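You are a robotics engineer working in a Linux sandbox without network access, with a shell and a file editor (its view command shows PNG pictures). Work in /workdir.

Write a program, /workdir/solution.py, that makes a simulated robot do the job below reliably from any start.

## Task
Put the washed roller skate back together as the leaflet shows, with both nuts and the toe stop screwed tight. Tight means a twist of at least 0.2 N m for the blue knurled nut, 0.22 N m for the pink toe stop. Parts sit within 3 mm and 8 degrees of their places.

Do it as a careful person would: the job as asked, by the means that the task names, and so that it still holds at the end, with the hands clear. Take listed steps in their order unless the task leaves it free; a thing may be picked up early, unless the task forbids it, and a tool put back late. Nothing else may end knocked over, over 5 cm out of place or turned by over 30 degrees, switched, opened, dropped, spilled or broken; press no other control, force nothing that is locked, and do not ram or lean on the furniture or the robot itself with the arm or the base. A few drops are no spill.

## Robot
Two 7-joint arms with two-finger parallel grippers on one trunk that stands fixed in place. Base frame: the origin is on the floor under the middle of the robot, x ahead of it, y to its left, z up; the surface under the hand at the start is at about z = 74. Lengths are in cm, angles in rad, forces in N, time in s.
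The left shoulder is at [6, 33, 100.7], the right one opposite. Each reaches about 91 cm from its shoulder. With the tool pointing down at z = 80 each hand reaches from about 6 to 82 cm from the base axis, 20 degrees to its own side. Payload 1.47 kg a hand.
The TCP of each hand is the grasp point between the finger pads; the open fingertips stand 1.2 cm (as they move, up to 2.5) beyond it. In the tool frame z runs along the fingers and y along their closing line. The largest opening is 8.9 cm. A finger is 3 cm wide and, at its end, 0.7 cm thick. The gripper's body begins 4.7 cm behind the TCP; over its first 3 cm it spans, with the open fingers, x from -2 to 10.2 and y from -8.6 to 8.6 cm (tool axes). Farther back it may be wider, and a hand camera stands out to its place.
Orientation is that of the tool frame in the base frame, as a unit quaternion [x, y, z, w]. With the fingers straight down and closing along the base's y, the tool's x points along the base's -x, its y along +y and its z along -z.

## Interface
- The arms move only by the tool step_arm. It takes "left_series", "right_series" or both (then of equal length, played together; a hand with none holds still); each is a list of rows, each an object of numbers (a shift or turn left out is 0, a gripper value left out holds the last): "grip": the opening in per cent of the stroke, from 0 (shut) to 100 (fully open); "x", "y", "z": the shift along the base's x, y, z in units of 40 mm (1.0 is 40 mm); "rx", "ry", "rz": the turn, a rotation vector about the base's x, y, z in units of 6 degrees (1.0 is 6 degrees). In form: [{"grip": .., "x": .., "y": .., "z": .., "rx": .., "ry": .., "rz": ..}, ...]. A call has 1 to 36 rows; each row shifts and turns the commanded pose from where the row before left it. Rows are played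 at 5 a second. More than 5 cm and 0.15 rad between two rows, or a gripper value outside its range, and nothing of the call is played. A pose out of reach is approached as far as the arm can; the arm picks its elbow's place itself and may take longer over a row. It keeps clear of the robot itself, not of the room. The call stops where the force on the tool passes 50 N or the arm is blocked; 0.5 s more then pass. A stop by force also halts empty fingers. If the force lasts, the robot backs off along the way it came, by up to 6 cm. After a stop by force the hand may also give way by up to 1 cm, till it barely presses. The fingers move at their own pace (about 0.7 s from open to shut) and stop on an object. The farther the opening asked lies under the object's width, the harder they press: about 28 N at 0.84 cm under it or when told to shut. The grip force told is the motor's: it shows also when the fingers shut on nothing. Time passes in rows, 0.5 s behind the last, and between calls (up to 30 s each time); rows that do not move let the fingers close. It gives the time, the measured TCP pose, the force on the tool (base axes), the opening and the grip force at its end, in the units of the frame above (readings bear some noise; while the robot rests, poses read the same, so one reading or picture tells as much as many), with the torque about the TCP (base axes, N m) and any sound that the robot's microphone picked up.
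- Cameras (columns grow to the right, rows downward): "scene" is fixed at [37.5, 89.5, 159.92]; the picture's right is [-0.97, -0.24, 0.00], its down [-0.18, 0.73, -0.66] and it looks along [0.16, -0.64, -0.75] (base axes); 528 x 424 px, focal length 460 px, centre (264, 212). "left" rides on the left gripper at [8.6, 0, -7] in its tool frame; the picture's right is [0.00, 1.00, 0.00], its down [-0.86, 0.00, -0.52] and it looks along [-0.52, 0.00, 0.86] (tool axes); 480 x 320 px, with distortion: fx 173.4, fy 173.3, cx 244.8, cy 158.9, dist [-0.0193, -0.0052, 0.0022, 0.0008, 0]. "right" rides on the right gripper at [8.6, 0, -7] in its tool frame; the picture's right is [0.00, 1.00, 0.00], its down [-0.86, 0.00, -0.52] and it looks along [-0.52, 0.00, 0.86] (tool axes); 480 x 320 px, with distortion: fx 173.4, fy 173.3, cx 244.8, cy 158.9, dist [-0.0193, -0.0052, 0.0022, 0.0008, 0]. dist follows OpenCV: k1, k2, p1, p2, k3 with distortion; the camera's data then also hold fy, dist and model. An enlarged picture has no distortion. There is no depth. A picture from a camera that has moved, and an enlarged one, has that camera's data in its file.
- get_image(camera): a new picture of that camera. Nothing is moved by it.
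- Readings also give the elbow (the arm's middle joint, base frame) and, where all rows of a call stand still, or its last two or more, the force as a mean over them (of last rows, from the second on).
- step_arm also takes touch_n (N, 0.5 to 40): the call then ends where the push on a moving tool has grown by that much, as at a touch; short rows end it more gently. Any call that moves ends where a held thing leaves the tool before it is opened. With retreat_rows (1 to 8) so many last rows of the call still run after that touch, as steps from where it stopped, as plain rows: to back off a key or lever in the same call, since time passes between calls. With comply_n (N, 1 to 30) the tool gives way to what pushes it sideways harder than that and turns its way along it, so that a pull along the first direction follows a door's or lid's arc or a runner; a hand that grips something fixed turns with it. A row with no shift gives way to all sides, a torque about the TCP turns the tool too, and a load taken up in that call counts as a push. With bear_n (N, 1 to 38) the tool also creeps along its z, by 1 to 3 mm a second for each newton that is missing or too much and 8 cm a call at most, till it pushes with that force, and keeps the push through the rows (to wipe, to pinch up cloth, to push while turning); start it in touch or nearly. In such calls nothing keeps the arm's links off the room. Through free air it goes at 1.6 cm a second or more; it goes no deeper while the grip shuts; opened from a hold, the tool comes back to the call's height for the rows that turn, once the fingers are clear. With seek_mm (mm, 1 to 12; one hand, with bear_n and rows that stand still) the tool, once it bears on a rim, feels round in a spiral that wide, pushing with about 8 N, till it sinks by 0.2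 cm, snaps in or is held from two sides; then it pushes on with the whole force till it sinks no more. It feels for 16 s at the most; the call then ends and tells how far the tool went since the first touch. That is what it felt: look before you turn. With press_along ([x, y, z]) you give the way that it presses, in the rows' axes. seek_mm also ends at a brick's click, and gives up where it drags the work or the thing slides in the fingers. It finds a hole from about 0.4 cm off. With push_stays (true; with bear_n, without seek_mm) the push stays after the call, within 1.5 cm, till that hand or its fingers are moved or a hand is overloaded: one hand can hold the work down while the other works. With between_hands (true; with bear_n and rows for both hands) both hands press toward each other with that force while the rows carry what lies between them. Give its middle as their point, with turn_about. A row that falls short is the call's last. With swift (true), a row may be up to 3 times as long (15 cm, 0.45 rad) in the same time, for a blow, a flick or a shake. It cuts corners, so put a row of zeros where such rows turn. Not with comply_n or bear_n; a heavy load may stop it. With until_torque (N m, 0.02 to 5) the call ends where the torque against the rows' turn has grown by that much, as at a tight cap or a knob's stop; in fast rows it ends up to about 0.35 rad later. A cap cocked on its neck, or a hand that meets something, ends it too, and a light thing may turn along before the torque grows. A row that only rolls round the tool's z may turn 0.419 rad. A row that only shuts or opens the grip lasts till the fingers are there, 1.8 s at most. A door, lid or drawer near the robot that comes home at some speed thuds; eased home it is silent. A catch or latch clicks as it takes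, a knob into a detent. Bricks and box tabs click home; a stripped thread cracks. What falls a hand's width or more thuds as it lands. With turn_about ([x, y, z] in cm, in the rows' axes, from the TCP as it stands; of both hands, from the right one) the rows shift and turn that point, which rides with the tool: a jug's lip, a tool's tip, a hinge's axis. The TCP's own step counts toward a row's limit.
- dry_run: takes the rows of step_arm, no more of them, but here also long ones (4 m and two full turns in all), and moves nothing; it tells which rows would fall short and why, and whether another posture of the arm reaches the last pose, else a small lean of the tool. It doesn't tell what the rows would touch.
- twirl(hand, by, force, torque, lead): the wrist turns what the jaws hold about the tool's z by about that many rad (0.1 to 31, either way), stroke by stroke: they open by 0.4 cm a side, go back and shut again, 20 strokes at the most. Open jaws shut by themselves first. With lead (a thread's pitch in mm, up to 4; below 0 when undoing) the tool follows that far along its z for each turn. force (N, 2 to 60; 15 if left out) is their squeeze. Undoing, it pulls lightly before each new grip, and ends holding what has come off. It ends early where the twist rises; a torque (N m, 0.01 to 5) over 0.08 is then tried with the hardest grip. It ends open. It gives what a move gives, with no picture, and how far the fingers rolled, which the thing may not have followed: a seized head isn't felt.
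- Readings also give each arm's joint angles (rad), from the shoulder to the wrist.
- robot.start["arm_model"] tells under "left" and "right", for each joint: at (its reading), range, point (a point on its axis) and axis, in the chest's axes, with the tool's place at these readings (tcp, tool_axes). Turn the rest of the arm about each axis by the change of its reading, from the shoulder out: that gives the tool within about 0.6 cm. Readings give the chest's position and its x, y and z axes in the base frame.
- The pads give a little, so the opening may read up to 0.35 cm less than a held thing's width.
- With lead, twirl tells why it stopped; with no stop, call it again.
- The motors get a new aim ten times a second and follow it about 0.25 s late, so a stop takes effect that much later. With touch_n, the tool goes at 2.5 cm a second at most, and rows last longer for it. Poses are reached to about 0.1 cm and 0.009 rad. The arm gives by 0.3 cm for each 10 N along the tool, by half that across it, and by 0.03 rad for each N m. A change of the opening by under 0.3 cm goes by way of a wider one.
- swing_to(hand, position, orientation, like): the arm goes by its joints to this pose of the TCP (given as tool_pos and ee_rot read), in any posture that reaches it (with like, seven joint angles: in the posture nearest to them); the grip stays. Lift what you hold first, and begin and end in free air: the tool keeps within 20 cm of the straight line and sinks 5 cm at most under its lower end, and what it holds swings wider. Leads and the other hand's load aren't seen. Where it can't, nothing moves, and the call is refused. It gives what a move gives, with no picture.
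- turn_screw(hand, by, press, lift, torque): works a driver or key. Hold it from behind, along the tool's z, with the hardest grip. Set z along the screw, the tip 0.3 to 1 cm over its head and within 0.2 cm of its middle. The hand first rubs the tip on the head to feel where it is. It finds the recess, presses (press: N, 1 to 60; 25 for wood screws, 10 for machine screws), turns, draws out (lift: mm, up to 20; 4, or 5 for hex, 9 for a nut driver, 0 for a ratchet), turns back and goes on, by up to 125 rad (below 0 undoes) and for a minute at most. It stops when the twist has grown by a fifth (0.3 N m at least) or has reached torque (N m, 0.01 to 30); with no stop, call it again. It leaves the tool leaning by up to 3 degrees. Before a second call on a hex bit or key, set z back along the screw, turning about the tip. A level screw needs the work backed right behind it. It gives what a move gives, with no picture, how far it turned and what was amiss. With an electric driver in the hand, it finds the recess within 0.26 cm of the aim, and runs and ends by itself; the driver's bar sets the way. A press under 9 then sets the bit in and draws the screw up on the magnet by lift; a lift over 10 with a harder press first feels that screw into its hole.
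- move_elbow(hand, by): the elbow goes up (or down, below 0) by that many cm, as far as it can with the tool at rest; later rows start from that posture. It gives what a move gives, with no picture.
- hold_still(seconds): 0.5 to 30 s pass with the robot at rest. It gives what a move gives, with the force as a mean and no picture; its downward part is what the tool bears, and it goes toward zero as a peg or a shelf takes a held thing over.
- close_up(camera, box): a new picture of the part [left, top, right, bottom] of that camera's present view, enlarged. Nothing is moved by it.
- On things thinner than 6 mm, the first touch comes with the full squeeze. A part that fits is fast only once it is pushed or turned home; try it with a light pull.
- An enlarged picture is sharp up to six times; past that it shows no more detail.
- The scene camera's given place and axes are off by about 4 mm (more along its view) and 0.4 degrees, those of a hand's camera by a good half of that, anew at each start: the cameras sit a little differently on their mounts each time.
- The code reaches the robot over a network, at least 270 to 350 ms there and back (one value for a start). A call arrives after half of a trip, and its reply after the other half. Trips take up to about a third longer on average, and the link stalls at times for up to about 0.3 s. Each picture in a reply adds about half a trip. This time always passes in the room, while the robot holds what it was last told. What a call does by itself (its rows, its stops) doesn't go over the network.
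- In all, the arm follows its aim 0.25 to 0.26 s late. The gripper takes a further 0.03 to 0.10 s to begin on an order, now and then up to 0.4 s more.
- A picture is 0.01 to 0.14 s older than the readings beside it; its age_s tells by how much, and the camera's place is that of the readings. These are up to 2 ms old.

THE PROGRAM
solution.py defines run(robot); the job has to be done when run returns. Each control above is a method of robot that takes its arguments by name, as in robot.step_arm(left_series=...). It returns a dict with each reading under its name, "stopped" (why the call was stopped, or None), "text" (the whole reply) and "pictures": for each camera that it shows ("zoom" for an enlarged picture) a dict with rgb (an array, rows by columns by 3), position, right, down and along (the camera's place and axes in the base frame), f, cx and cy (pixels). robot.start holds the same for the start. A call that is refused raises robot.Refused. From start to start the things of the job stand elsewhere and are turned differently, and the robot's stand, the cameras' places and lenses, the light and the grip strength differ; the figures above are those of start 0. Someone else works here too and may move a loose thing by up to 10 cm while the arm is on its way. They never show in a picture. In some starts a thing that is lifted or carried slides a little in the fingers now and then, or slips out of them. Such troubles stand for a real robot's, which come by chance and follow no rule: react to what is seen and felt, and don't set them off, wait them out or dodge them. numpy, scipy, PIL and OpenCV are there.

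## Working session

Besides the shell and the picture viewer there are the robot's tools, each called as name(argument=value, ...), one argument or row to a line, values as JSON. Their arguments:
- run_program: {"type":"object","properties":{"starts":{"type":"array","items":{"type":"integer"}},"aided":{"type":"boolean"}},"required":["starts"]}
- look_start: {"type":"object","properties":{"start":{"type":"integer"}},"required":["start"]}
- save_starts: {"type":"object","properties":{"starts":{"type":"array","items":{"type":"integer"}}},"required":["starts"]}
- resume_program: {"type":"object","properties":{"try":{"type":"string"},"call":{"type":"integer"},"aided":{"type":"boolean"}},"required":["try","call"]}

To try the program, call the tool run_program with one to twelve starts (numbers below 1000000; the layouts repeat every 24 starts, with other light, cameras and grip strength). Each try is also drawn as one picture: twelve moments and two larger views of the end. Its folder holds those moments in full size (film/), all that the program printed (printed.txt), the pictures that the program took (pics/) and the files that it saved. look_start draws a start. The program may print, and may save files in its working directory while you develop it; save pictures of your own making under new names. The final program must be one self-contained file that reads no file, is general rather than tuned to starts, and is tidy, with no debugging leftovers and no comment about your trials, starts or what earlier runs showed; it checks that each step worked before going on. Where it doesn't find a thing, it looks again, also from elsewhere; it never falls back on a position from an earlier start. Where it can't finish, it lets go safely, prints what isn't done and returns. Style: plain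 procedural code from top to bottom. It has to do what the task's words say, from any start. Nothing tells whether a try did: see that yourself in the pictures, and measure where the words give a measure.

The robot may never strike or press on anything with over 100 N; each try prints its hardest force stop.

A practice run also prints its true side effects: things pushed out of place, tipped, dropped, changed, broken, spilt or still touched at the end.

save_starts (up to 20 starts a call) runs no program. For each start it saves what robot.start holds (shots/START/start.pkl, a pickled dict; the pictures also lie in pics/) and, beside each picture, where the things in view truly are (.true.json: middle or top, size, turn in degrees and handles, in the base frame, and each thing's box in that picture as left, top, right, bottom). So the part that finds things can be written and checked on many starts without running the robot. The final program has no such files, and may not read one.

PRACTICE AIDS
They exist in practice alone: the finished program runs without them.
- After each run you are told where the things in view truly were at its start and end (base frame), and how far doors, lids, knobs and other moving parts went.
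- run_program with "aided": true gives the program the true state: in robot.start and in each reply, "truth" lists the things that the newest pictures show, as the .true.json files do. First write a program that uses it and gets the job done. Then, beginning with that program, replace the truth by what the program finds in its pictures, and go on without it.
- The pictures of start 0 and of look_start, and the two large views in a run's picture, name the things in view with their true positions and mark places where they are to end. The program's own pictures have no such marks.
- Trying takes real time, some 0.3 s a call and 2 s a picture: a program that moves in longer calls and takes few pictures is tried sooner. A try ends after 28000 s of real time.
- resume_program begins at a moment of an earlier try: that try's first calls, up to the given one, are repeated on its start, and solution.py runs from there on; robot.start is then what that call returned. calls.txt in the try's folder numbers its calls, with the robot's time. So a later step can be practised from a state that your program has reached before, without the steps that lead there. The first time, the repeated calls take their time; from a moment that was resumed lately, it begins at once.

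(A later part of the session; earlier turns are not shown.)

run_program(
  starts=[1],
  aided=true,
)

```text
start 1: the program ran to its end; ended at 4 s after 7 calls; force stops 0; side effects: none; picture: runs/003_start1/film.png
truly, at the start (base frame, cm): brass washer middle [43.4, 0.0, 76.0], turned -90.0 degrees; brass washer middle [43.3, -6.2, 76.0], turned -90.0 degrees; brass washer middle [43.3, -12.4, 76.0], turned -90.0 degrees; brass washer middle [43.3, -18.6, 76.0], turned -90.0 degrees; brass washer middle [50.9, 0.0, 76.0], turned -90.0 degrees; pivot cup middle [77.7, -0.5, 74.9], turned 83.0 degrees; yellow barrel cushion middle [71.7, -2.2, 74.6], turned -152.0 degrees; red cone cushion middle [51.6, -7.8, 75.5], turned 100.0 degrees; wheeled truck middle [57.5, 58.0, 76.6], turned 10.0 degrees; pivot cup middle [49.6, 23.6, 74.9], turned 60.0 degrees; yellow barrel cushion middle [57.9, -30.1, 74.6], turned -51.0 degrees; red cone cushion middle [73.6, 13.4, 74.5], turned -64.0 degrees; wheeled truck middle [46.0, 39.8, 77.6], turned -129.0 degrees; blue knurled nut middle [73.3, -14.1, 74.9], turned 8.0 degrees; blue knurled nut middle [51.1, -24.4, 75.2], turned 0.0 degrees; pink toe stop middle [41.6, -38.5, 75.4], turned 180.0 degrees
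truly, at the end (base frame, cm): brass washer middle [43.4, 0.0, 76.0], turned -90.0 degrees; brass washer middle [43.3, -6.2, 76.0], turned -90.0 degrees; brass washer middle [43.3, -12.4, 76.0], turned -90.0 degrees; brass washer middle [43.3, -18.6, 76.0], turned -90.0 degrees; brass washer middle [50.9, 0.0, 76.0], turned -90.0 degrees; pivot cup middle [77.7, -0.5, 74.9], turned 83.0 degrees; yellow barrel cushion middle [71.7, -2.2, 74.6], turned -152.0 degrees; red cone cushion middle [51.6, -7.8, 75.5], turned 100.0 degrees; wheeled truck middle [57.5, 58.0, 76.6], turned 10.0 degrees; pivot cup middle [49.6, 23.6, 74.9], turned 60.0 degrees; yellow barrel cushion middle [57.9, -30.1, 74.6], turned -51.0 degrees; red cone cushion middle [73.6, 13.4, 74.5], turned -64.0 degrees; wheeled truck middle [46.0, 39.8, 77.6], turned -129.0 degrees; blue knurled nut middle [73.3, -14.1, 74.9], turned 8.0 degrees; blue knurled nut middle [51.1, -24.4, 75.2], turned 0.0 degrees; pink toe stop middle [41.6, -38.5, 75.4], turned 180.0 degrees
[{"name": "brass washer", "centre": [43.4, 0.0, 76.0], "size": [2.6, 2.5, 0.4], "yaw": -90.0, "tilt": 0, "foot_top_z": [75.8, 76.2]}, {"name": "brass washer", "centre": [43.3, -6.2, 76.0], "size": [2.6, 2.5, 0.4], "yaw": -90.0, "tilt": 0, "foot_top_z": [75.8, 76.2]}, {"name": "brass washer", "centre": [43.3, -12.4, 76.0], "size": [2.6, 2.5, 0.4], "yaw": -90.0, "tilt": 0, "foot_top_z": [75.8, 76.2]}, {"name": "brass washer", "centre": [43.3, -18.6, 76.0], "size": [2.6, 2.5, 0.4], "yaw": -90.0, "tilt": 0, "foot_top_z": [75.8, 76.2]}, {"name": "brass washer", "centre": [50.9, 0.0, 76.0], "size": [2.6, 2.5, 0.4], "yaw": -90.0, "tilt": 0, "foot_top_z": [75.8, 76.2]}, {"name": "pivot cup", "centre": [77.7, -0.5, 74.9], "size": [1.4, 1.3, 1.9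], "yaw": 83.0, "tilt": 0, "foot_top_z": [74.0, 75.9]}, {"name": "yellow barrel cushion", "centre": [71.7, -2.2, 74.6], "size": [2.5, 2.4, 1.2], "yaw": -152.0, "tilt": 0, "foot_top_z": [74.0, 75.2]}, {"name": "red cone cushion", "centre": [51.6, -7.8, 75.5], "size": [2.5, 2.4, 1.1], "yaw": 100.0, "tilt": 0, "foot_top_z": [75.0, 76.1]}, {"name": "wheeled truck", "centre": [57.5, 58.0, 76.6], "size": [6.4, 13.6, 6.4], "yaw": 10.0, "tilt": 19, "foot_top_z": [72.2, 80.9]}, {"name": "pivot cup", "centre": [49.6, 23.6, 74.9], "size": [1.4, 1.3, 1.9], "yaw": 60.0, "tilt": 0, "foot_top_z": [74.0, 75.9]}, {"name": "yellow barrel cushion", "centre": [57.9, -30.1, 74.6], "size": [2.5, 2.4, 1.2], "yaw": -51.0, "tilt": 0, "foot_top_z": [74.0, 75.2]}, {"name": "red cone cushion", "centre": [73.6, 13.4, 74.5], "size": [2.5, 2.4, 1.1], "yaw": -64.0, "tilt": 0, "foot_top_z": [74.0, 75.1]}, {"name": "wheeled truck", "centre": [46.0, 39.8, 77.6], "size": [6.4, 13.6, 6.4], "yaw": -129.0, "tilt": 19, "foot_top_z": [73.0, 82.1]}, {"name": "blue knurled nut", "centre": [73.3, -14.1, 74.9], "size": [2.5, 2.4, 1.8], "yaw": 8.0, "tilt": 0, "foot_top_z": [74.0, 75.8]}, {"name": "blue knurled nut", "centre": [51.1, -24.4, 75.2], "size": [2.5, 2.4, 1.8], "yaw": 0.0, "tilt": 90, "foot_top_z": [73.6, 76.7]}, {"name": "pink toe stop", "centre": [41.6, -38.5, 75.4], "size": [3.8, 3.6, 2.7], "yaw": 180.0, "tilt": 0, "foot_top_z": [74.0, 76.7]}]
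2.07 times; it has an f, cx and cy of its own
{'position': array([  2.43,  77.8 , 158.88]), 'right': array([-0.6954, -0.7186,  0.    ]), 'down': array([-0.4886,  0.4729, -0.7332]), 'along': array([ 0.5269, -0.5099, -0.68  ]), 'f': 1107.9, 'cx': 437.7, 'cy': 376.4, 'age_s': 0.049, 'rgb': (424, 528, 3)}
```

```bash
cd /workdir/runs/003_start1; ls -R . | head -60; cat calls.txt; cat > /workdir/mont.py <<'E'
import sys
from PIL import Image, ImageDraw
out=sys.argv[1]; n=int(sys.argv[2]); sc=float(sys.argv[3]); fs=sys.argv[4:]
ims=[Image.open(f).convert('RGB') for f in fs]
ims=[i.resize((int(i.width*sc),int(i.height*sc)),Image.LANCZOS) for i in ims]
w=max(i.width for i in ims); h=max(i.height for i in ims)
W=Image.new('RGB',(w*n,h*((len(ims)+n-1)//n)))
for k,i in enumerate(ims):
    ImageDraw.Draw(i).text((3,3),fs[k][-34:],fill=(0,255,255))
    W.paste(i,(w*(k%n),h*(k//n)))
W.save(out)
E
python3 /workdir/mont.py /workdir/v/a.png 2 1.6 z0.png z1.png z2.png z3.png
```

```text
.:
calls.txt
film
film.png
leaf.png
pics
printed.txt
solution.py
z0.png
z1.png
z2.png
z3.png
z4.png
z5.png

./film:
00_0s.png
01_0s.png
02_0s.png
03_0s.png
04_0s.png
05_0s.png
06_4s.png
07_4s.png
08_4s.png
09_4s.png
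10_4s.png
11_4s.png

./pics:
000_left.json
000_left.png
000_right.json
000_right.png
000_scene.json
000_scene.png
001_zoom.json
001_zoom.png
002_zoom.json
002_zoom.png
003_zoom.json
003_zoom.png
004_zoom.json
004_zoom.png
005_zoom.json
005_zoom.png
006_zoom.json
006_zoom.png
007_zoom.json
007_zoom.png
1 0.2 s close_up
2 0.8 s close_up
3 1.4 s close_up
4 2.0 s close_up
5 2.6 s close_up
6 3.2 s close_up
7 3.8 s close_up
```

View /workdir/v/a.png

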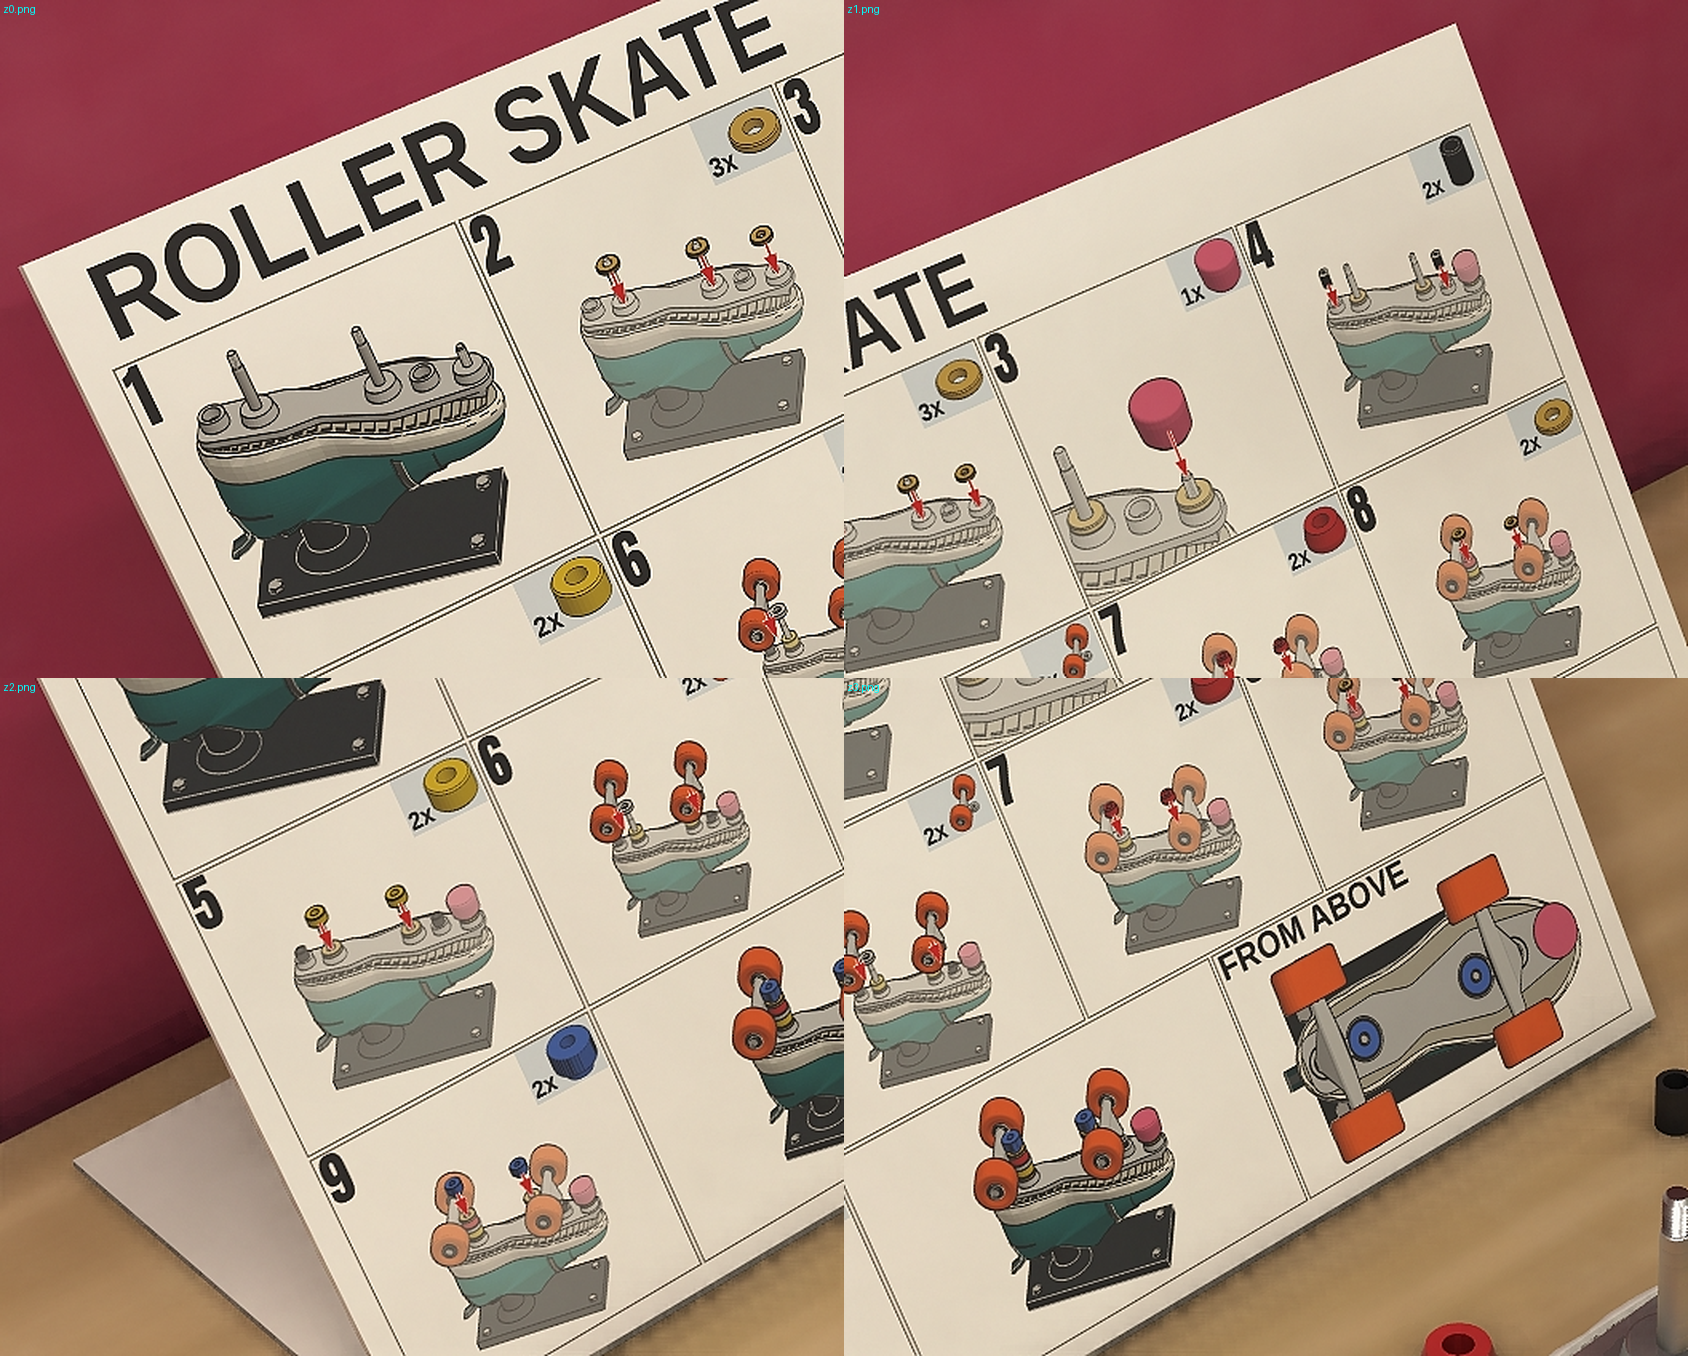

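```bash
cd /workdir/runs/003_start1; python3 /workdir/mont.py /workdir/v/a.png 2 1.6 z4.png z5.png; python3 -c "
from PIL import Image
print(Image.open('film.png').size, Image.open('film/11_4s.png').size)"; python3 - <<'E'
import json
seen=set()
for s in range(24):
    for c in ['scene','left','right']:
        d=json.load(open(f'/workdir/shots/{s}/pics/000_{c}.true.json'))
        for t in d['things']:
            if t['name'] not in seen: seen.add(t['name']); print(s,t)
print(d.keys())
import pickle
for s in range(24):
    d=pickle.load(open(f'/workdir/shots/{s}/start.pkl','rb'))
    p=d['pictures']
    print(s,d['left_tool_pos'],d['right_tool_pos'],d['left_ee_rot'],d['chest position'],p['scene']['position'],p['scene']['f'],p['left']['f'],p['left']['cx'],p['left']['cy'],p['left']['dist'], p['right']['f'])
E
```

```text
(1280, 1000) (640, 400)
0 {'name': 'brass washer', 'centre': [45.4, 4.1, 76.0], 'size': [2.6, 2.5, 0.4], 'yaw': -96.0, 'tilt': 0, 'foot_top_z': [75.8, 76.2], 'box': [306, 178, 316, 186]}
0 {'name': 'pivot cup', 'centre': [85.4, 52.1, 74.9], 'size': [1.4, 1.3, 1.9], 'yaw': -104.0, 'tilt': 0, 'foot_top_z': [74.0, 75.9], 'box': [76, 307, 85, 317]}
0 {'name': 'yellow barrel cushion', 'centre': [74.2, 12.6, 74.6], 'size': [2.5, 2.4, 1.2], 'yaw': -125.0, 'tilt': 0, 'foot_top_z': [74.0, 75.2], 'box': [190, 185, 200, 195]}
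0 {'name': 'red cone cushion', 'centre': [44.4, -30.5, 74.5], 'size': [2.5, 2.4, 1.1], 'yaw': 171.0, 'tilt': 0, 'foot_top_z': [74.0, 75.1], 'box': [329, 106, 337, 113]}
0 {'name': 'wheeled truck', 'centre': [50.6, 52.6, 77.6], 'size': [6.4, 13.6, 6.4], 'yaw': 47.0, 'tilt': 19, 'foot_top_z': [73.1, 82.0], 'box': [211, 311, 273, 384]}
0 {'name': 'blue knurled nut', 'centre': [71.2, -31.1, 74.9], 'size': [2.5, 2.4, 1.8], 'yaw': -73.0, 'tilt': 0, 'foot_top_z': [74.0, 75.8], 'box': [246, 91, 254, 99]}
0 {'name': 'pink toe stop', 'centre': [77.8, -15.2, 75.4], 'size': [3.8, 3.6, 2.7], 'yaw': -79.0, 'tilt': 0, 'foot_top_z': [74.0, 76.7], 'box': [208, 114, 221, 127]}
5 {'name': 'parts board', 'centre': [55.6, -13.2, 75.1], 'size': [25.0, 24.0, 2.3], 'yaw': -99.0, 'tilt': 0, 'foot_top_z': [74.0, 76.3], 'box': [266, 240, 396, 336]}
5 {'name': 'truck rest', 'centre': [58.0, 43.0, 75.6], 'size': [20.0, 17.0, 3.2], 'yaw': -90.0, 'tilt': 0, 'foot_top_z': [74.0, 77.2], 'box': [241, 131, 291, 173]}
dict_keys(['time_s', 'things'])
0 [36.41, 28.59, 113.39] [37.56, -11.09, 107.02] [0.0, 1.0, 0.0, 0.0] [0.0, 0.0, 100.7] [ 37.5   89.5  159.92] 459.8 173.4 244.8 158.9 [-0.0193 -0.0052  0.0022  0.0008  0.    ] 173.4
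1 [36.08, 15.23, 114.78] [36.52, -14.17, 114.23] [0.0, 1.0, 0.0, 0.0] [-0.0, -0.01, 100.7] [  2.43  77.8  158.88] 535.7 173.4 244.8 158.9 [-0.0193 -0.0052  0.0022  0.0008  0.    ] 173.4
2 [39.62, 23.91, 108.74] [37.0, -12.84, 110.99] [-0.001, 1.0, 0.0, 0.001] [-0.02, -0.01, 100.71] [ 25.9   23.62 195.05] 507.6 173.4 244.8 158.9 [-0.0193 -0.0052  0.0022  0.0008  0.    ] 173.4
3 [37.79, 26.71, 110.35] [37.65, -10.73, 111.01] [-0.001, 1.0, 0.0, 0.001] [0.01, -0.01, 100.7] [ 19.94  93.1  147.21] 580.9 173.4 244.8 158.9 [-0.0193 -0.0052  0.0022  0.0008  0.    ] 173.4
4 [39.11, 2.05, 116.87] [38.94, -34.75, 107.02] [0.0, 1.0, 0.0, 0.0] [0.0, -0.0, 100.68] [ 19.05 -92.91 189.15] 582.5 173.4 244.8 158.9 [-0.0193 -0.0052  0.0022  0.0008  0.    ] 173.4
5 [39.57, 24.01, 110.1] [37.83, -10.08, 114.59] [0.0, 1.0, 0.0, 0.001] [-0.01, 0.01, 100.71] [ 24.93 -74.07 150.88] 447.1 173.4 244.8 158.9 [-0.0193 -0.0052  0.0022  0.0008  0.    ] 173.4
6 [31.84, -3.69, 117.98] [35.89, -48.83, 110.56] [-0.001, 1.0, -0.001, 0.002] [-0.01, -0.02, 100.7] [ 26.99 -75.36 170.41] 473.3 173.4 244.8 158.9 [-0.0193 -0.0052  0.0022  0.0008  0.    ] 173.4
7 [38.05, 9.33, 107.63] [36.02, -15.34, 110.62] [0.0, 1.0, 0.0, 0.0] [-0.01, -0.01, 100.69] [ 27.41 -77.1  146.74] 423.0 173.4 244.8 158.9 [-0.0193 -0.0052  0.0022  0.0008  0.    ] 173.4
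8 [37.47, 11.47, 117.0] [35.93, -15.57, 117.58] [0.0, 1.0, 0.0, 0.0] [-0.0, -0.01, 100.69] [  0.65  84.91 178.15] 582.5 173.4 244.8 158.9 [-0.0193 -0.0052  0.0022  0.0008  0.    ] 173.4
9 [39.68, 23.85, 111.07] [31.72, -4.5, 113.77] [0.0, 1.0, 0.0, 0.001] [0.01, -0.01, 100.71] [ 17.72 -66.17 145.48] 495.8 173.4 244.8 158.9 [-0.0193 -0.0052  0.0022  0.0008  0.    ] 173.4
10 [37.89, 9.84, 117.4] [34.55, -18.38, 112.77] [0.0, 1.0, 0.0, 0.0] [0.0, -0.02, 100.72] [ 43.81  78.06 156.27] 478.6 173.4 244.8 158.9 [-0.0193 -0.0052  0.0022  0.0008  0.    ] 173.4
11 [34.18, 19.15, 114.29] [37.26, -12.09, 114.51] [0.0, 1.0, 0.0, 0.0] [0.01, 0.0, 100.71] [ 15.19 -55.73 158.  ] 576.6 173.4 244.8 158.9 [-0.0193 -0.0052  0.0022  0.0008  0.    ] 173.4
12 [37.37, 11.71, 111.58] [34.0, -19.44, 114.8] [0.0, 1.0, 0.0, 0.0] [0.03, 0.0, 100.71] [ 24.48 -65.65 154.25] 440.2 173.4 244.8 158.9 [-0.0193 -0.0052  0.0022  0.0008  0.    ] 173.4
13 [36.69, 13.74, 115.09] [35.87, -15.73, 108.87] [0.0, 1.0, 0.0, 0.0] [0.0, -0.0, 100.7] [ 22.28 -69.79 196.21] 582.5 173.4 244.8 158.9 [-0.0193 -0.0052  0.0022  0.0008  0.    ] 173.4
14 [35.92, 15.53, 117.27] [38.18, -8.68, 108.53] [0.0, 1.0, 0.0, 0.0] [0.01, 0.01, 100.68] [ 25.54  94.   156.02] 466.0 173.4 244.8 158.9 [-0.0193 -0.0052  0.0022  0.0008  0.    ] 173.4
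15 [38.16, 8.81, 111.4] [33.49, -20.29, 117.47] [0.0, 1.0, 0.0, 0.0] [0.0, -0.03, 100.7] [ 38.25 -87.33 142.93] 439.1 173.4 244.8 158.9 [-0.0193 -0.0052  0.0022  0.0008  0.    ] 173.4
16 [31.44, 23.33, 115.19] [38.77, -5.61, 107.88] [0.0, 1.0, 0.0, 0.0] [0.0, -0.01, 100.7] [  2.06  88.29 162.1 ] 578.8 173.4 244.8 158.9 [-0.0193 -0.0052  0.0022  0.0008  0.    ] 173.4
17 [38.8, 25.25, 112.17] [37.64, -10.79, 111.88] [0.0, 1.0, 0.0, 0.0] [0.0, -0.01, 100.7] [ 16.96 -66.1  143.58] 474.1 173.4 244.8 158.9 [-0.0193 -0.0052  0.0022  0.0008  0.    ] 173.4
18 [50.28, 38.5, 107.4] [38.21, -8.52, 115.33] [0.0, 1.0, 0.0, 0.0] [-0.0, -0.01, 100.68] [  6.88 -85.37 164.58] 582.5 173.4 244.8 158.9 [-0.0193 -0.0052  0.0022  0.0008  0.    ] 173.4
19 [34.54, 18.46, 117.85] [36.69, -13.66, 111.12] [0.0, 1.0, 0.0, 0.0] [0.0, -0.01, 100.69] [ 21.7   90.81 144.69] 469.6 173.4 244.8 158.9 [-0.0193 -0.0052  0.0022  0.0008  0.    ] 173.4
20 [46.15, 18.63, 107.58] [41.79, -19.89, 109.0] [-0.001, 1.0, 0.0, 0.001] [-0.01, 0.0, 100.7] [ 21.22 -86.74 125.78] 470.8 173.4 244.8 158.9 [-0.0193 -0.0052  0.0022  0.0008  0.    ] 173.4
21 [36.08, 15.27, 114.06] [37.19, -12.24, 108.11] [0.0, 1.0, 0.0, 0.0] [0.01, 0.02, 100.72] [ 25.16  19.51 188.69] 449.1 173.4 244.8 158.9 [-0.0193 -0.0052  0.0022  0.0008  0.    ] 173.4
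22 [35.91, 15.64, 112.58] [44.07, -25.32, 109.13] [-0.001, 1.0, 0.0, 0.0] [-0.0, -0.0, 100.7] [ 19.83  42.88 219.19] 582.5 173.4 244.8 158.9 [-0.0193 -0.0052  0.0022  0.0008  0.    ] 173.4
23 [38.14, 8.94, 114.52] [35.68, -16.14, 115.31] [0.0, 1.0, 0.0, 0.0] [-0.0, 0.0, 100.71] [ 13.92 -79.26 148.67] 445.9 173.4 244.8 158.9 [-0.0193 -0.0052  0.0022  0.0008  0.    ] 173.4
```

View /workdir/v/a.png

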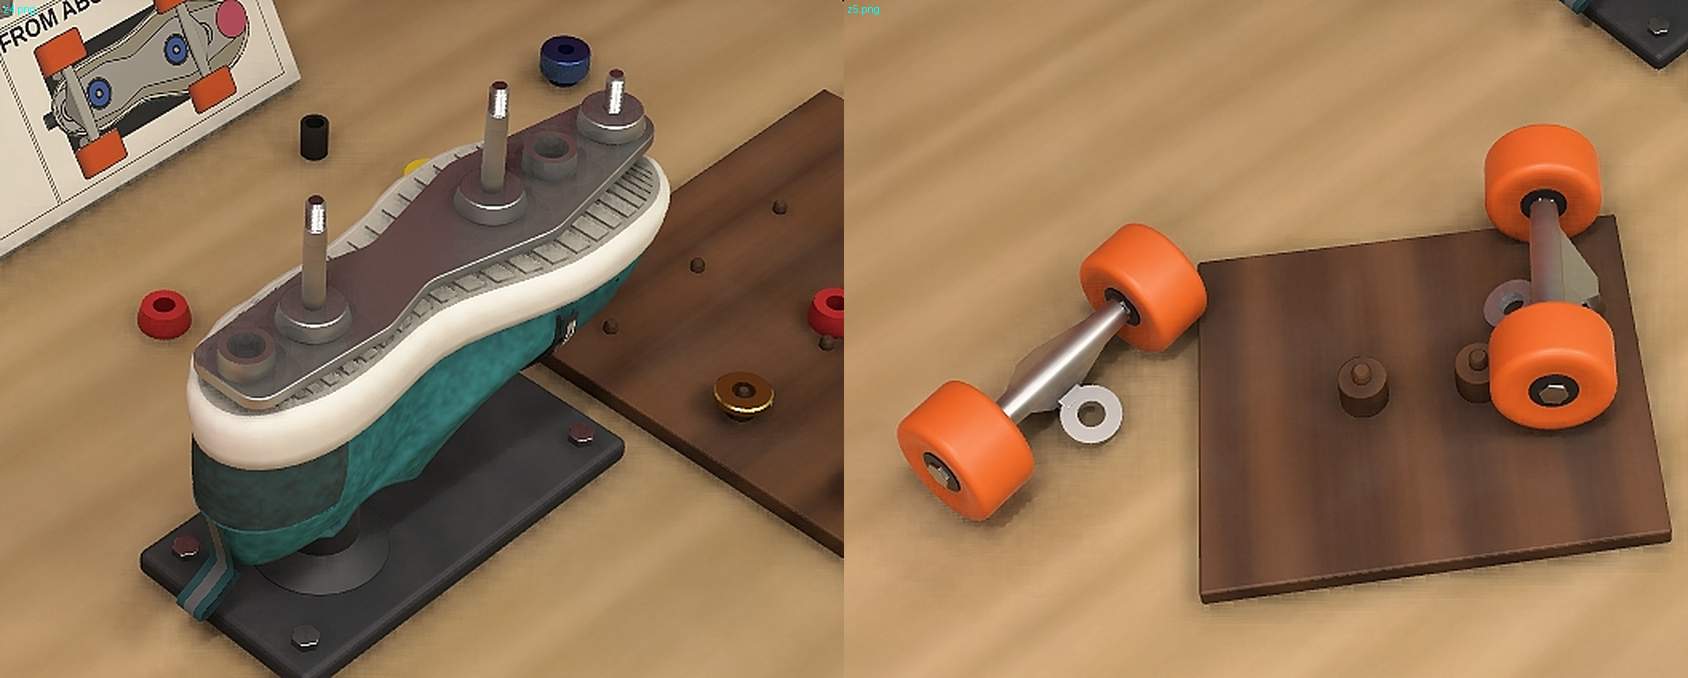

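View /workdir/runs/003_start1/film.png

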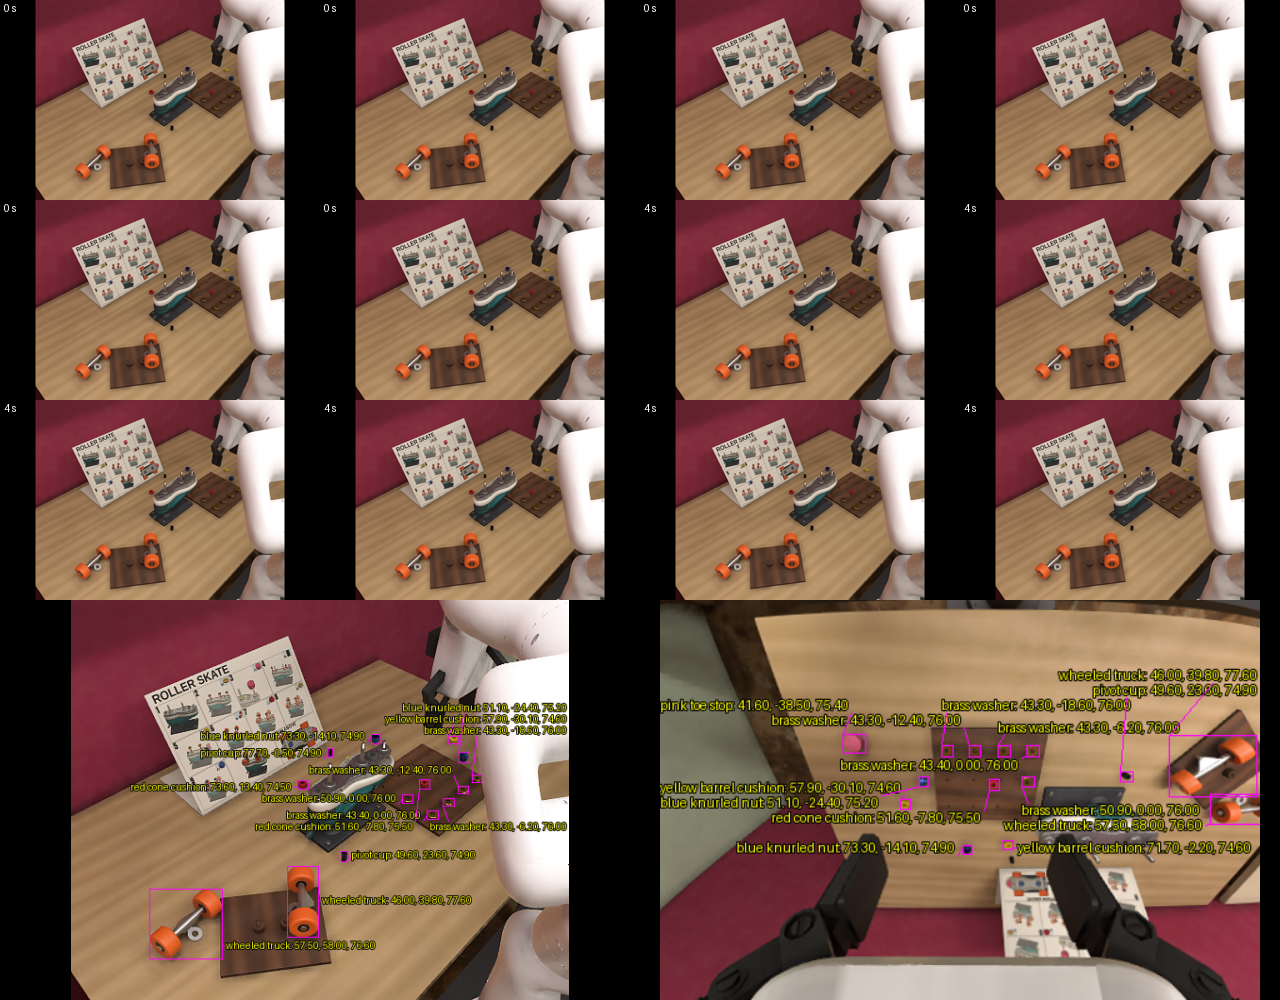

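```bash
cd /workdir; cat > dev.py <<'E'
import numpy as np, time, pickle, cv2
from scipy.spatial.transform import Rotation as Rot
np.set_printoptions(precision=3,suppress=True,linewidth=160)
DOWN=np.diag([-1.,1,-1])
S={}
def init(robot):
    S['r']=robot; S['last']=robot.start; S['pics']=[]
def pose(h):
    l=S['last']; return np.array(l[h+'_tool_pos']),Rot.from_quat(l[h+'_ee_rot']).as_matrix()
def call(name,verbose=False,**k):
    t=time.time(); r=getattr(S['r'],name)(**k)
    if 'left_tool_pos' in r or 'right_tool_pos' in r: S['last']={**S['last'],**r}
    if verbose: print('>>',name,round(time.time()-t,2),list(r.get('pictures',{})),'\n',r['text'])
    elif r.get('stopped'): print('STOP',r['stopped'])
    return r
def rz(d): return Rot.from_euler('z',d,degrees=True).as_matrix()
def ry(d): return Rot.from_euler('y',d,degrees=True).as_matrix()
def rx(d): return Rot.from_euler('x',d,degrees=True).as_matrix()
def rows(dp,dr,n,grip=None):
    out=[]
    for i in range(n):
        row=dict(zip('xyz',(np.array(dp)/n/4).tolist())); row.update(zip(['rx','ry','rz'],(np.degrees(dr)/n/6).tolist()))
        if grip is not None: row['grip']=grip
        out.append(row)
    return out
def move(h,p=None,R=None,grip=None,step=3.,verbose=False,**k):
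    p0,R0=pose(h)
    p=p0 if p is None else np.array(p,float); R=R0 if R is None else R
    dr=Rot.from_matrix(R@R0.T).as_rotvec()
    n=int(max(1,np.ceil(np.linalg.norm(p-p0)/step),np.ceil(np.linalg.norm(dr)/0.14)))
    rs=rows(p-p0,dr,n,grip)
    for i in range(0,n,36):
        r=call('step_arm',verbose,**{h+'_series':rs[i:i+36]},**k)
    p1,R1=pose(h)
    print('move',h,p,'err',p1-p,Rot.from_matrix(R1@R.T).as_rotvec(),'q',r[h+'_joint angles'],'F',r[h+'_contact_force'],'w',r[h+'_gripper_width'],r[h+'_grip_force'],'t',r['clock'])
    return r
def proj(c,P):
    d=np.array(P,float)-c['position']; x=d@c['right']; y=d@c['down']; z=d@c['along']
    x=x/z;y=y/z
    if 'dist' in c:
        k1,k2,p1,p2,k3=c['dist']; r2=x*x+y*y; f=1+k1*r2+k2*r2*r2
        x,y=x*f+2*p1*x*y+p2*(r2+2*x*x),y*f+p1*(r2+2*y*y)+2*p2*x*y
    return np.stack([c['cx']+c['f']*x,c['cy']+c.get('fy',c['f'])*y],-1)
def handcam(h):
    p,R=pose(h); c=dict(S['r'].start['pictures'][h])
    c.update(position=p+R@[8.6,0,-7.05],right=R@[0,1,0],down=R@[-.8558,0,-.5173],along=R@[-.5173,0,.8558])
    return c
def keep(c,h,tag):
    c=dict(c); c['tag']=tag; c['cam']=h
    if h!='scene': c['tool']=pose(h); c['w']=S['last'][h+'_gripper_width']
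    S['pics'].append(c); cv2.imwrite(f"{len(S['pics'])-1:02d}_{tag}.png",c['rgb'][...,::-1]); pickle.dump(S['pics'],open('pics.pkl','wb')); return c
def shot(h,tag):
    return keep(call('get_image',camera=h)['pictures'][h],h,tag)
def zoom(h,P,rad,tag):
    c=handcam(h) if h!='scene' else S['r'].start['pictures']['scene']
    u,v=proj(c,P); H,W=c['rgb'].shape[:2]
    r=rad*c['f']/((np.array(P)-c['position'])@c['along']); a=W/H
    box=[max(0,u-r*a),max(0,v-r),min(W,u+r*a),min(H,v+r)]
    r=call('close_up',camera=h,box=[int(round(b)) for b in box])
    return keep(r['pictures']['zoom'],h,tag)
E
cat > solution.py <<'E'
import sys; sys.path.insert(0,'/workdir')
from dev import *
def run(robot):
    init(robot)
    h='left'
    move(h,[50,15,112],DOWN,verbose=True)
    t=time.time(); shot(h,'a'); print(time.time()-t)
    move(h,[60,15,108],DOWN)
    shot(h,'b')
    t=time.time(); c=zoom(h,[60,12,90],10,'z'); print(time.time()-t, c['rgb'].shape,c['f'],c['cx'],c['cy'])
    move(h,[60,15,108],rz(90)@DOWN)
    shot(h,'c')
    move(h,[60,15,108],rz(-90)@DOWN)
    shot(h,'d')
    call('dry_run',True,left_series=rows([40,0,0],[0,0,0],10))
    r=call('dry_run',True,left_series=rows([-10,0,0],[0,0,0],1)); print(r)
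    r=call('dry_run',True,left_series=rows([0,0,0],[0,0,6],10))
    r=call('dry_run',True,left_series=rows([0,0,0],[0,0,-6],10))
    call('hold_still',True,seconds=0.5)
    move(h,grip=0,verbose=True)
    shot(h,'e')
    zoom(h,pose(h)[0],2.5,'tips')
E
```

```text
(no output)
```

run_program(
  starts=[1],
  aided=true,
)

```text
start 1: the program ran to its end; ended at 21 s after 17 calls; force stops 0; side effects: none; picture: runs/004_start1/film.png
truly, at the start (base frame, cm): brass washer middle [43.4, 0.0, 76.0], turned -90.0 degrees; brass washer middle [43.3, -6.2, 76.0], turned -90.0 degrees; brass washer middle [43.3, -12.4, 76.0], turned -90.0 degrees; brass washer middle [43.3, -18.6, 76.0], turned -90.0 degrees; brass washer middle [50.9, 0.0, 76.0], turned -90.0 degrees; pivot cup middle [77.7, -0.5, 74.9], turned 83.0 degrees; yellow barrel cushion middle [71.7, -2.2, 74.6], turned -152.0 degrees; red cone cushion middle [51.6, -7.8, 75.5], turned 100.0 degrees; wheeled truck middle [57.5, 58.0, 76.6], turned 10.0 degrees; pivot cup middle [49.6, 23.6, 74.9], turned 60.0 degrees; yellow barrel cushion middle [57.9, -30.1, 74.6], turned -51.0 degrees; red cone cushion middle [73.6, 13.4, 74.5], turned -64.0 degrees; wheeled truck middle [46.0, 39.8, 77.6], turned -129.0 degrees; blue knurled nut middle [73.3, -14.1, 74.9], turned 8.0 degrees; blue knurled nut middle [51.1, -24.4, 75.2], turned 0.0 degrees; pink toe stop middle [41.6, -38.5, 75.4], turned 180.0 degrees
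truly, at the end (base frame, cm): brass washer middle [43.4, 0.0, 76.0], turned -90.0 degrees; brass washer middle [43.3, -6.2, 76.0], turned -90.0 degrees; brass washer middle [43.3, -12.4, 76.0], turned -90.0 degrees; brass washer middle [43.3, -18.6, 76.0], turned -90.0 degrees; brass washer middle [50.9, 0.0, 76.0], turned -90.0 degrees; pivot cup middle [77.7, -0.5, 74.9], turned 83.0 degrees; yellow barrel cushion middle [71.7, -2.2, 74.6], turned -152.0 degrees; red cone cushion middle [51.6, -7.8, 75.5], turned 100.0 degrees; wheeled truck middle [57.5, 58.0, 76.6], turned 10.0 degrees; pivot cup middle [49.6, 23.6, 74.9], turned 60.0 degrees; yellow barrel cushion middle [57.9, -30.1, 74.6], turned -51.0 degrees; red cone cushion middle [73.6, 13.4, 74.5], turned -64.0 degrees; wheeled truck middle [46.0, 39.8, 77.6], turned -129.0 degrees; blue knurled nut middle [73.3, -14.1, 74.9], turned 8.0 degrees; blue knurled nut middle [51.1, -24.4, 75.2], turned 0.0 degrees; pink toe stop middle [41.6, -38.5, 75.4], turned 180.0 degrees
, 'size': [2.5, 2.4, 1.8], 'yaw': 0.0, 'tilt': 90, 'foot_top_z': [73.6, 76.7]}, {'name': 'pink toe stop', 'centre': [41.6, -38.5, 75.4], 'size': [3.8, 3.6, 2.7], 'yaw': 180.0, 'tilt': 0, 'foot_top_z': [74.0, 76.7]}], 'pictures': {}}
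>> dry_run 0.62 [] 
 left hand would fall short: row 4, 5, 6, 7, 8 (row 4: joint 7 at its end (1 is at the shoulder); short by 0.2 cm and 0.611 rad; another posture of the arm reaches the last pose)
>> dry_run 1.16 [] 
 left hand would fall short: row 10 (row 10: joint 7 at its end (1 is at the shoulder); short by 0.1 cm and 0.436 rad; another posture of the arm reaches the last pose)
>> hold_still 0.7 [] 
 clock: 17.7
left_tool_pos: [59.99, 14.82, 107.88]
left_ee_rot: [0.709, 0.705, -0.001, -0.003]
left_contact_force: [0.0, -0.3, -0.4]
left_mean force: [-0.05, -0.03, -0.03]
left_wrist_torque: [-0.01, -0.02, -0.03]
left_gripper_width: 8.89
left_grip_force: 0.0
left_joint angles: [1.141, 0.764, -1.447, 1.22, 0.77, 1.745, 1.468]
left_elbow: [19.44, 16.52, 121.08]
right_tool_pos: [36.52, -14.18, 114.23]
right_ee_rot: [0.0, 1.0, 0.0, 0.0]
right_contact_force: [0.6, 0.4, 0.3]
right_mean force: [-0.12, -0.2, -0.03]
right_wrist_torque: [0.03, 0.0, 0.02]
right_gripper_width: 8.9
right_grip_force: 0.1
right_joint angles: [1.005, -0.4, -0.337, 1.902, -0.129, 1.618, -2.456]
right_elbow: [3.62, -39.54, 129.61]
chest position: [-0.0, -0.01, 100.7]
chest axes: [[1.0, 0.0, 0.0], [0.0, 1.0, 0.0], [0.0, 0.0, 1.0]]
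>> step_arm 1.06 [] 
 clock: 19.3
left_tool_pos: [59.99, 14.82, 107.87]
left_ee_rot: [0.709, 0.705, -0.001, -0.003]
left_contact_force: [-0.1, 0.1, -0.3]
left_mean force: [0.02, 0.02, 0.06]
left_wrist_torque: [0.02, -0.01, 0.04]
left_gripper_width: 0.04
left_grip_force: 22.6
left_joint angles: [1.141, 0.764, -1.447, 1.22, 0.77, 1.745, 1.468]
left_elbow: [19.44, 16.52, 121.08]
right_tool_pos: [36.52, -14.17, 114.23]
right_ee_rot: [0.0, 1.0, 0.0, 0.0]
right_contact_force: [0.4, -0.8, 0.1]
right_mean force: [0.02, 0.02, -0.1]
right_wrist_torque: [0.04, -0.02, -0.03]
right_gripper_width: 8.9
right_grip_force: 0.1
right_joint angles: [1.005, -0.398, -0.337, 1.902, -0.129, 1.618, -2.456]
right_elbow: [3.62, -39.54, 129.61]
left joints allow a turn about the tool's z of: [4.887, -1.745]
chest position: [-0.0, -0.01, 100.7]
chest axes: [[1.0, 0.0, 0.0], [0.0, 1.0, 0.0], [0.0, 0.0, 1.0]]
move left [ 59.99  14.82 107.88] err [ 0.    0.   -0.01] [0. 0. 0.] q [1.141, 0.764, -1.447, 1.22, 0.77, 1.745, 1.468] F [-0.1, 0.1, -0.3] w 0.04 22.6 t 19.3
```

```bash
cd /workdir/runs/004_start1; cut -c1-330 printed.txt | grep -v '^right_\|^chest' | head -32; python3 /workdir/mont.py /workdir/v/a.png 3 1.2 0*.png
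```

```text
>> step_arm 1.27 [] 
 clock: 1.8
left_tool_pos: [50.08, 14.94, 111.91]
left_ee_rot: [-0.001, 1.0, 0.0, -0.001]
left_contact_force: [0.4, 0.1, -0.3]
left_wrist_torque: [0.05, 0.01, 0.0]
left_gripper_width: 8.89
left_grip_force: 0.1
left_joint angles: [1.018, 0.014, -0.635, 1.59, 0.009, 1.541, -2.758]
left_elbow: [10.99, 30.78, 129.76]
left joints allow a turn about the tool's z of: [0.175, -5.76]
move left [ 50.  15. 112.] err [ 0.08 -0.06 -0.09] [0.    0.002 0.002] q [1.018, 0.014, -0.635, 1.59, 0.009, 1.541, -2.758] F [0.4, 0.1, -0.3] w 8.89 0.1 t 1.8
0.6861927509307861
move left [ 60.  15. 108.] err [-0.18  0.04  0.06] [0.    0.002 0.002] q [0.796, 0.394, -0.646, 1.278, 0.234, 1.546, -2.958] F [0.4, 0.1, 0.2] w 8.89 0.2 t 4.2
0.7631781101226807 (320, 480, 3) 407.6 290.1 248.7
move left [ 60.  15. 108.] err [-0.01  0.13 -0.04] [0.007 0.004 0.003] q [0.97, 0.485, -0.939, 1.26, 0.379, 1.583, -1.475] F [-0.5, 0.1, 0.0] w 8.89 0.0 t 8.6
move left [ 60.  15. 108.] err [-0.06 -0.21 -0.1 ] [ 0.001  0.004 -0.003] q [1.145, 0.764, -1.449, 1.222, 0.77, 1.744, 1.47] F [-0.2, -0.2, 0.3] w 8.89 0.1 t 14.5
>> dry_run 0.54 [] 
 left hand would fall short: row 2, 3, 4, 5, 6, 7, 8, 9, 10 (row 2: the arm is stretched; short by 0.9 cm and 0.0 rad; no clear posture reaches the last pose from here)
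>> dry_run 0.18 [] 
 every row is in reach
{'stopped': None, 'text': 'every row is in reach', 'every row is in reach': '', 'truth': [{'name': 'brass washer', 'centre': [43.4, 0.0, 76.0], 'size': [2.6, 2.5, 0.4], 'yaw': -90.0, 'tilt': 0, 'foot_top_z': [75.8, 76.2]}, {'name': 'brass washer', 'centre': [43.3, -6.2, 76.0], 'size': [2.6, 2.5, 0.4], 'yaw': -90.0, 'tilt': 0, 'f
>> dry_run 0.62 [] 
 left hand would fall short: row 4, 5, 6, 7, 8 (row 4: joint 7 at its end (1 is at the shoulder); short by 0.2 cm and 0.611 rad; another posture of the arm reaches the last pose)
>> dry_run 1.16 [] 
 left hand would fall short: row 10 (row 10: joint 7 at its end (1 is at the shoulder); short by 0.1 cm and 0.436 rad; another posture of the arm reaches the last pose)
>> hold_still 0.7 [] 
 clock: 17.7
left_tool_pos: [59.99, 14.82, 107.88]
left_ee_rot: [0.709, 0.705, -0.001, -0.003]
left_contact_force: [0.0, -0.3, -0.4]
left_mean force: [-0.05, -0.03, -0.03]
```

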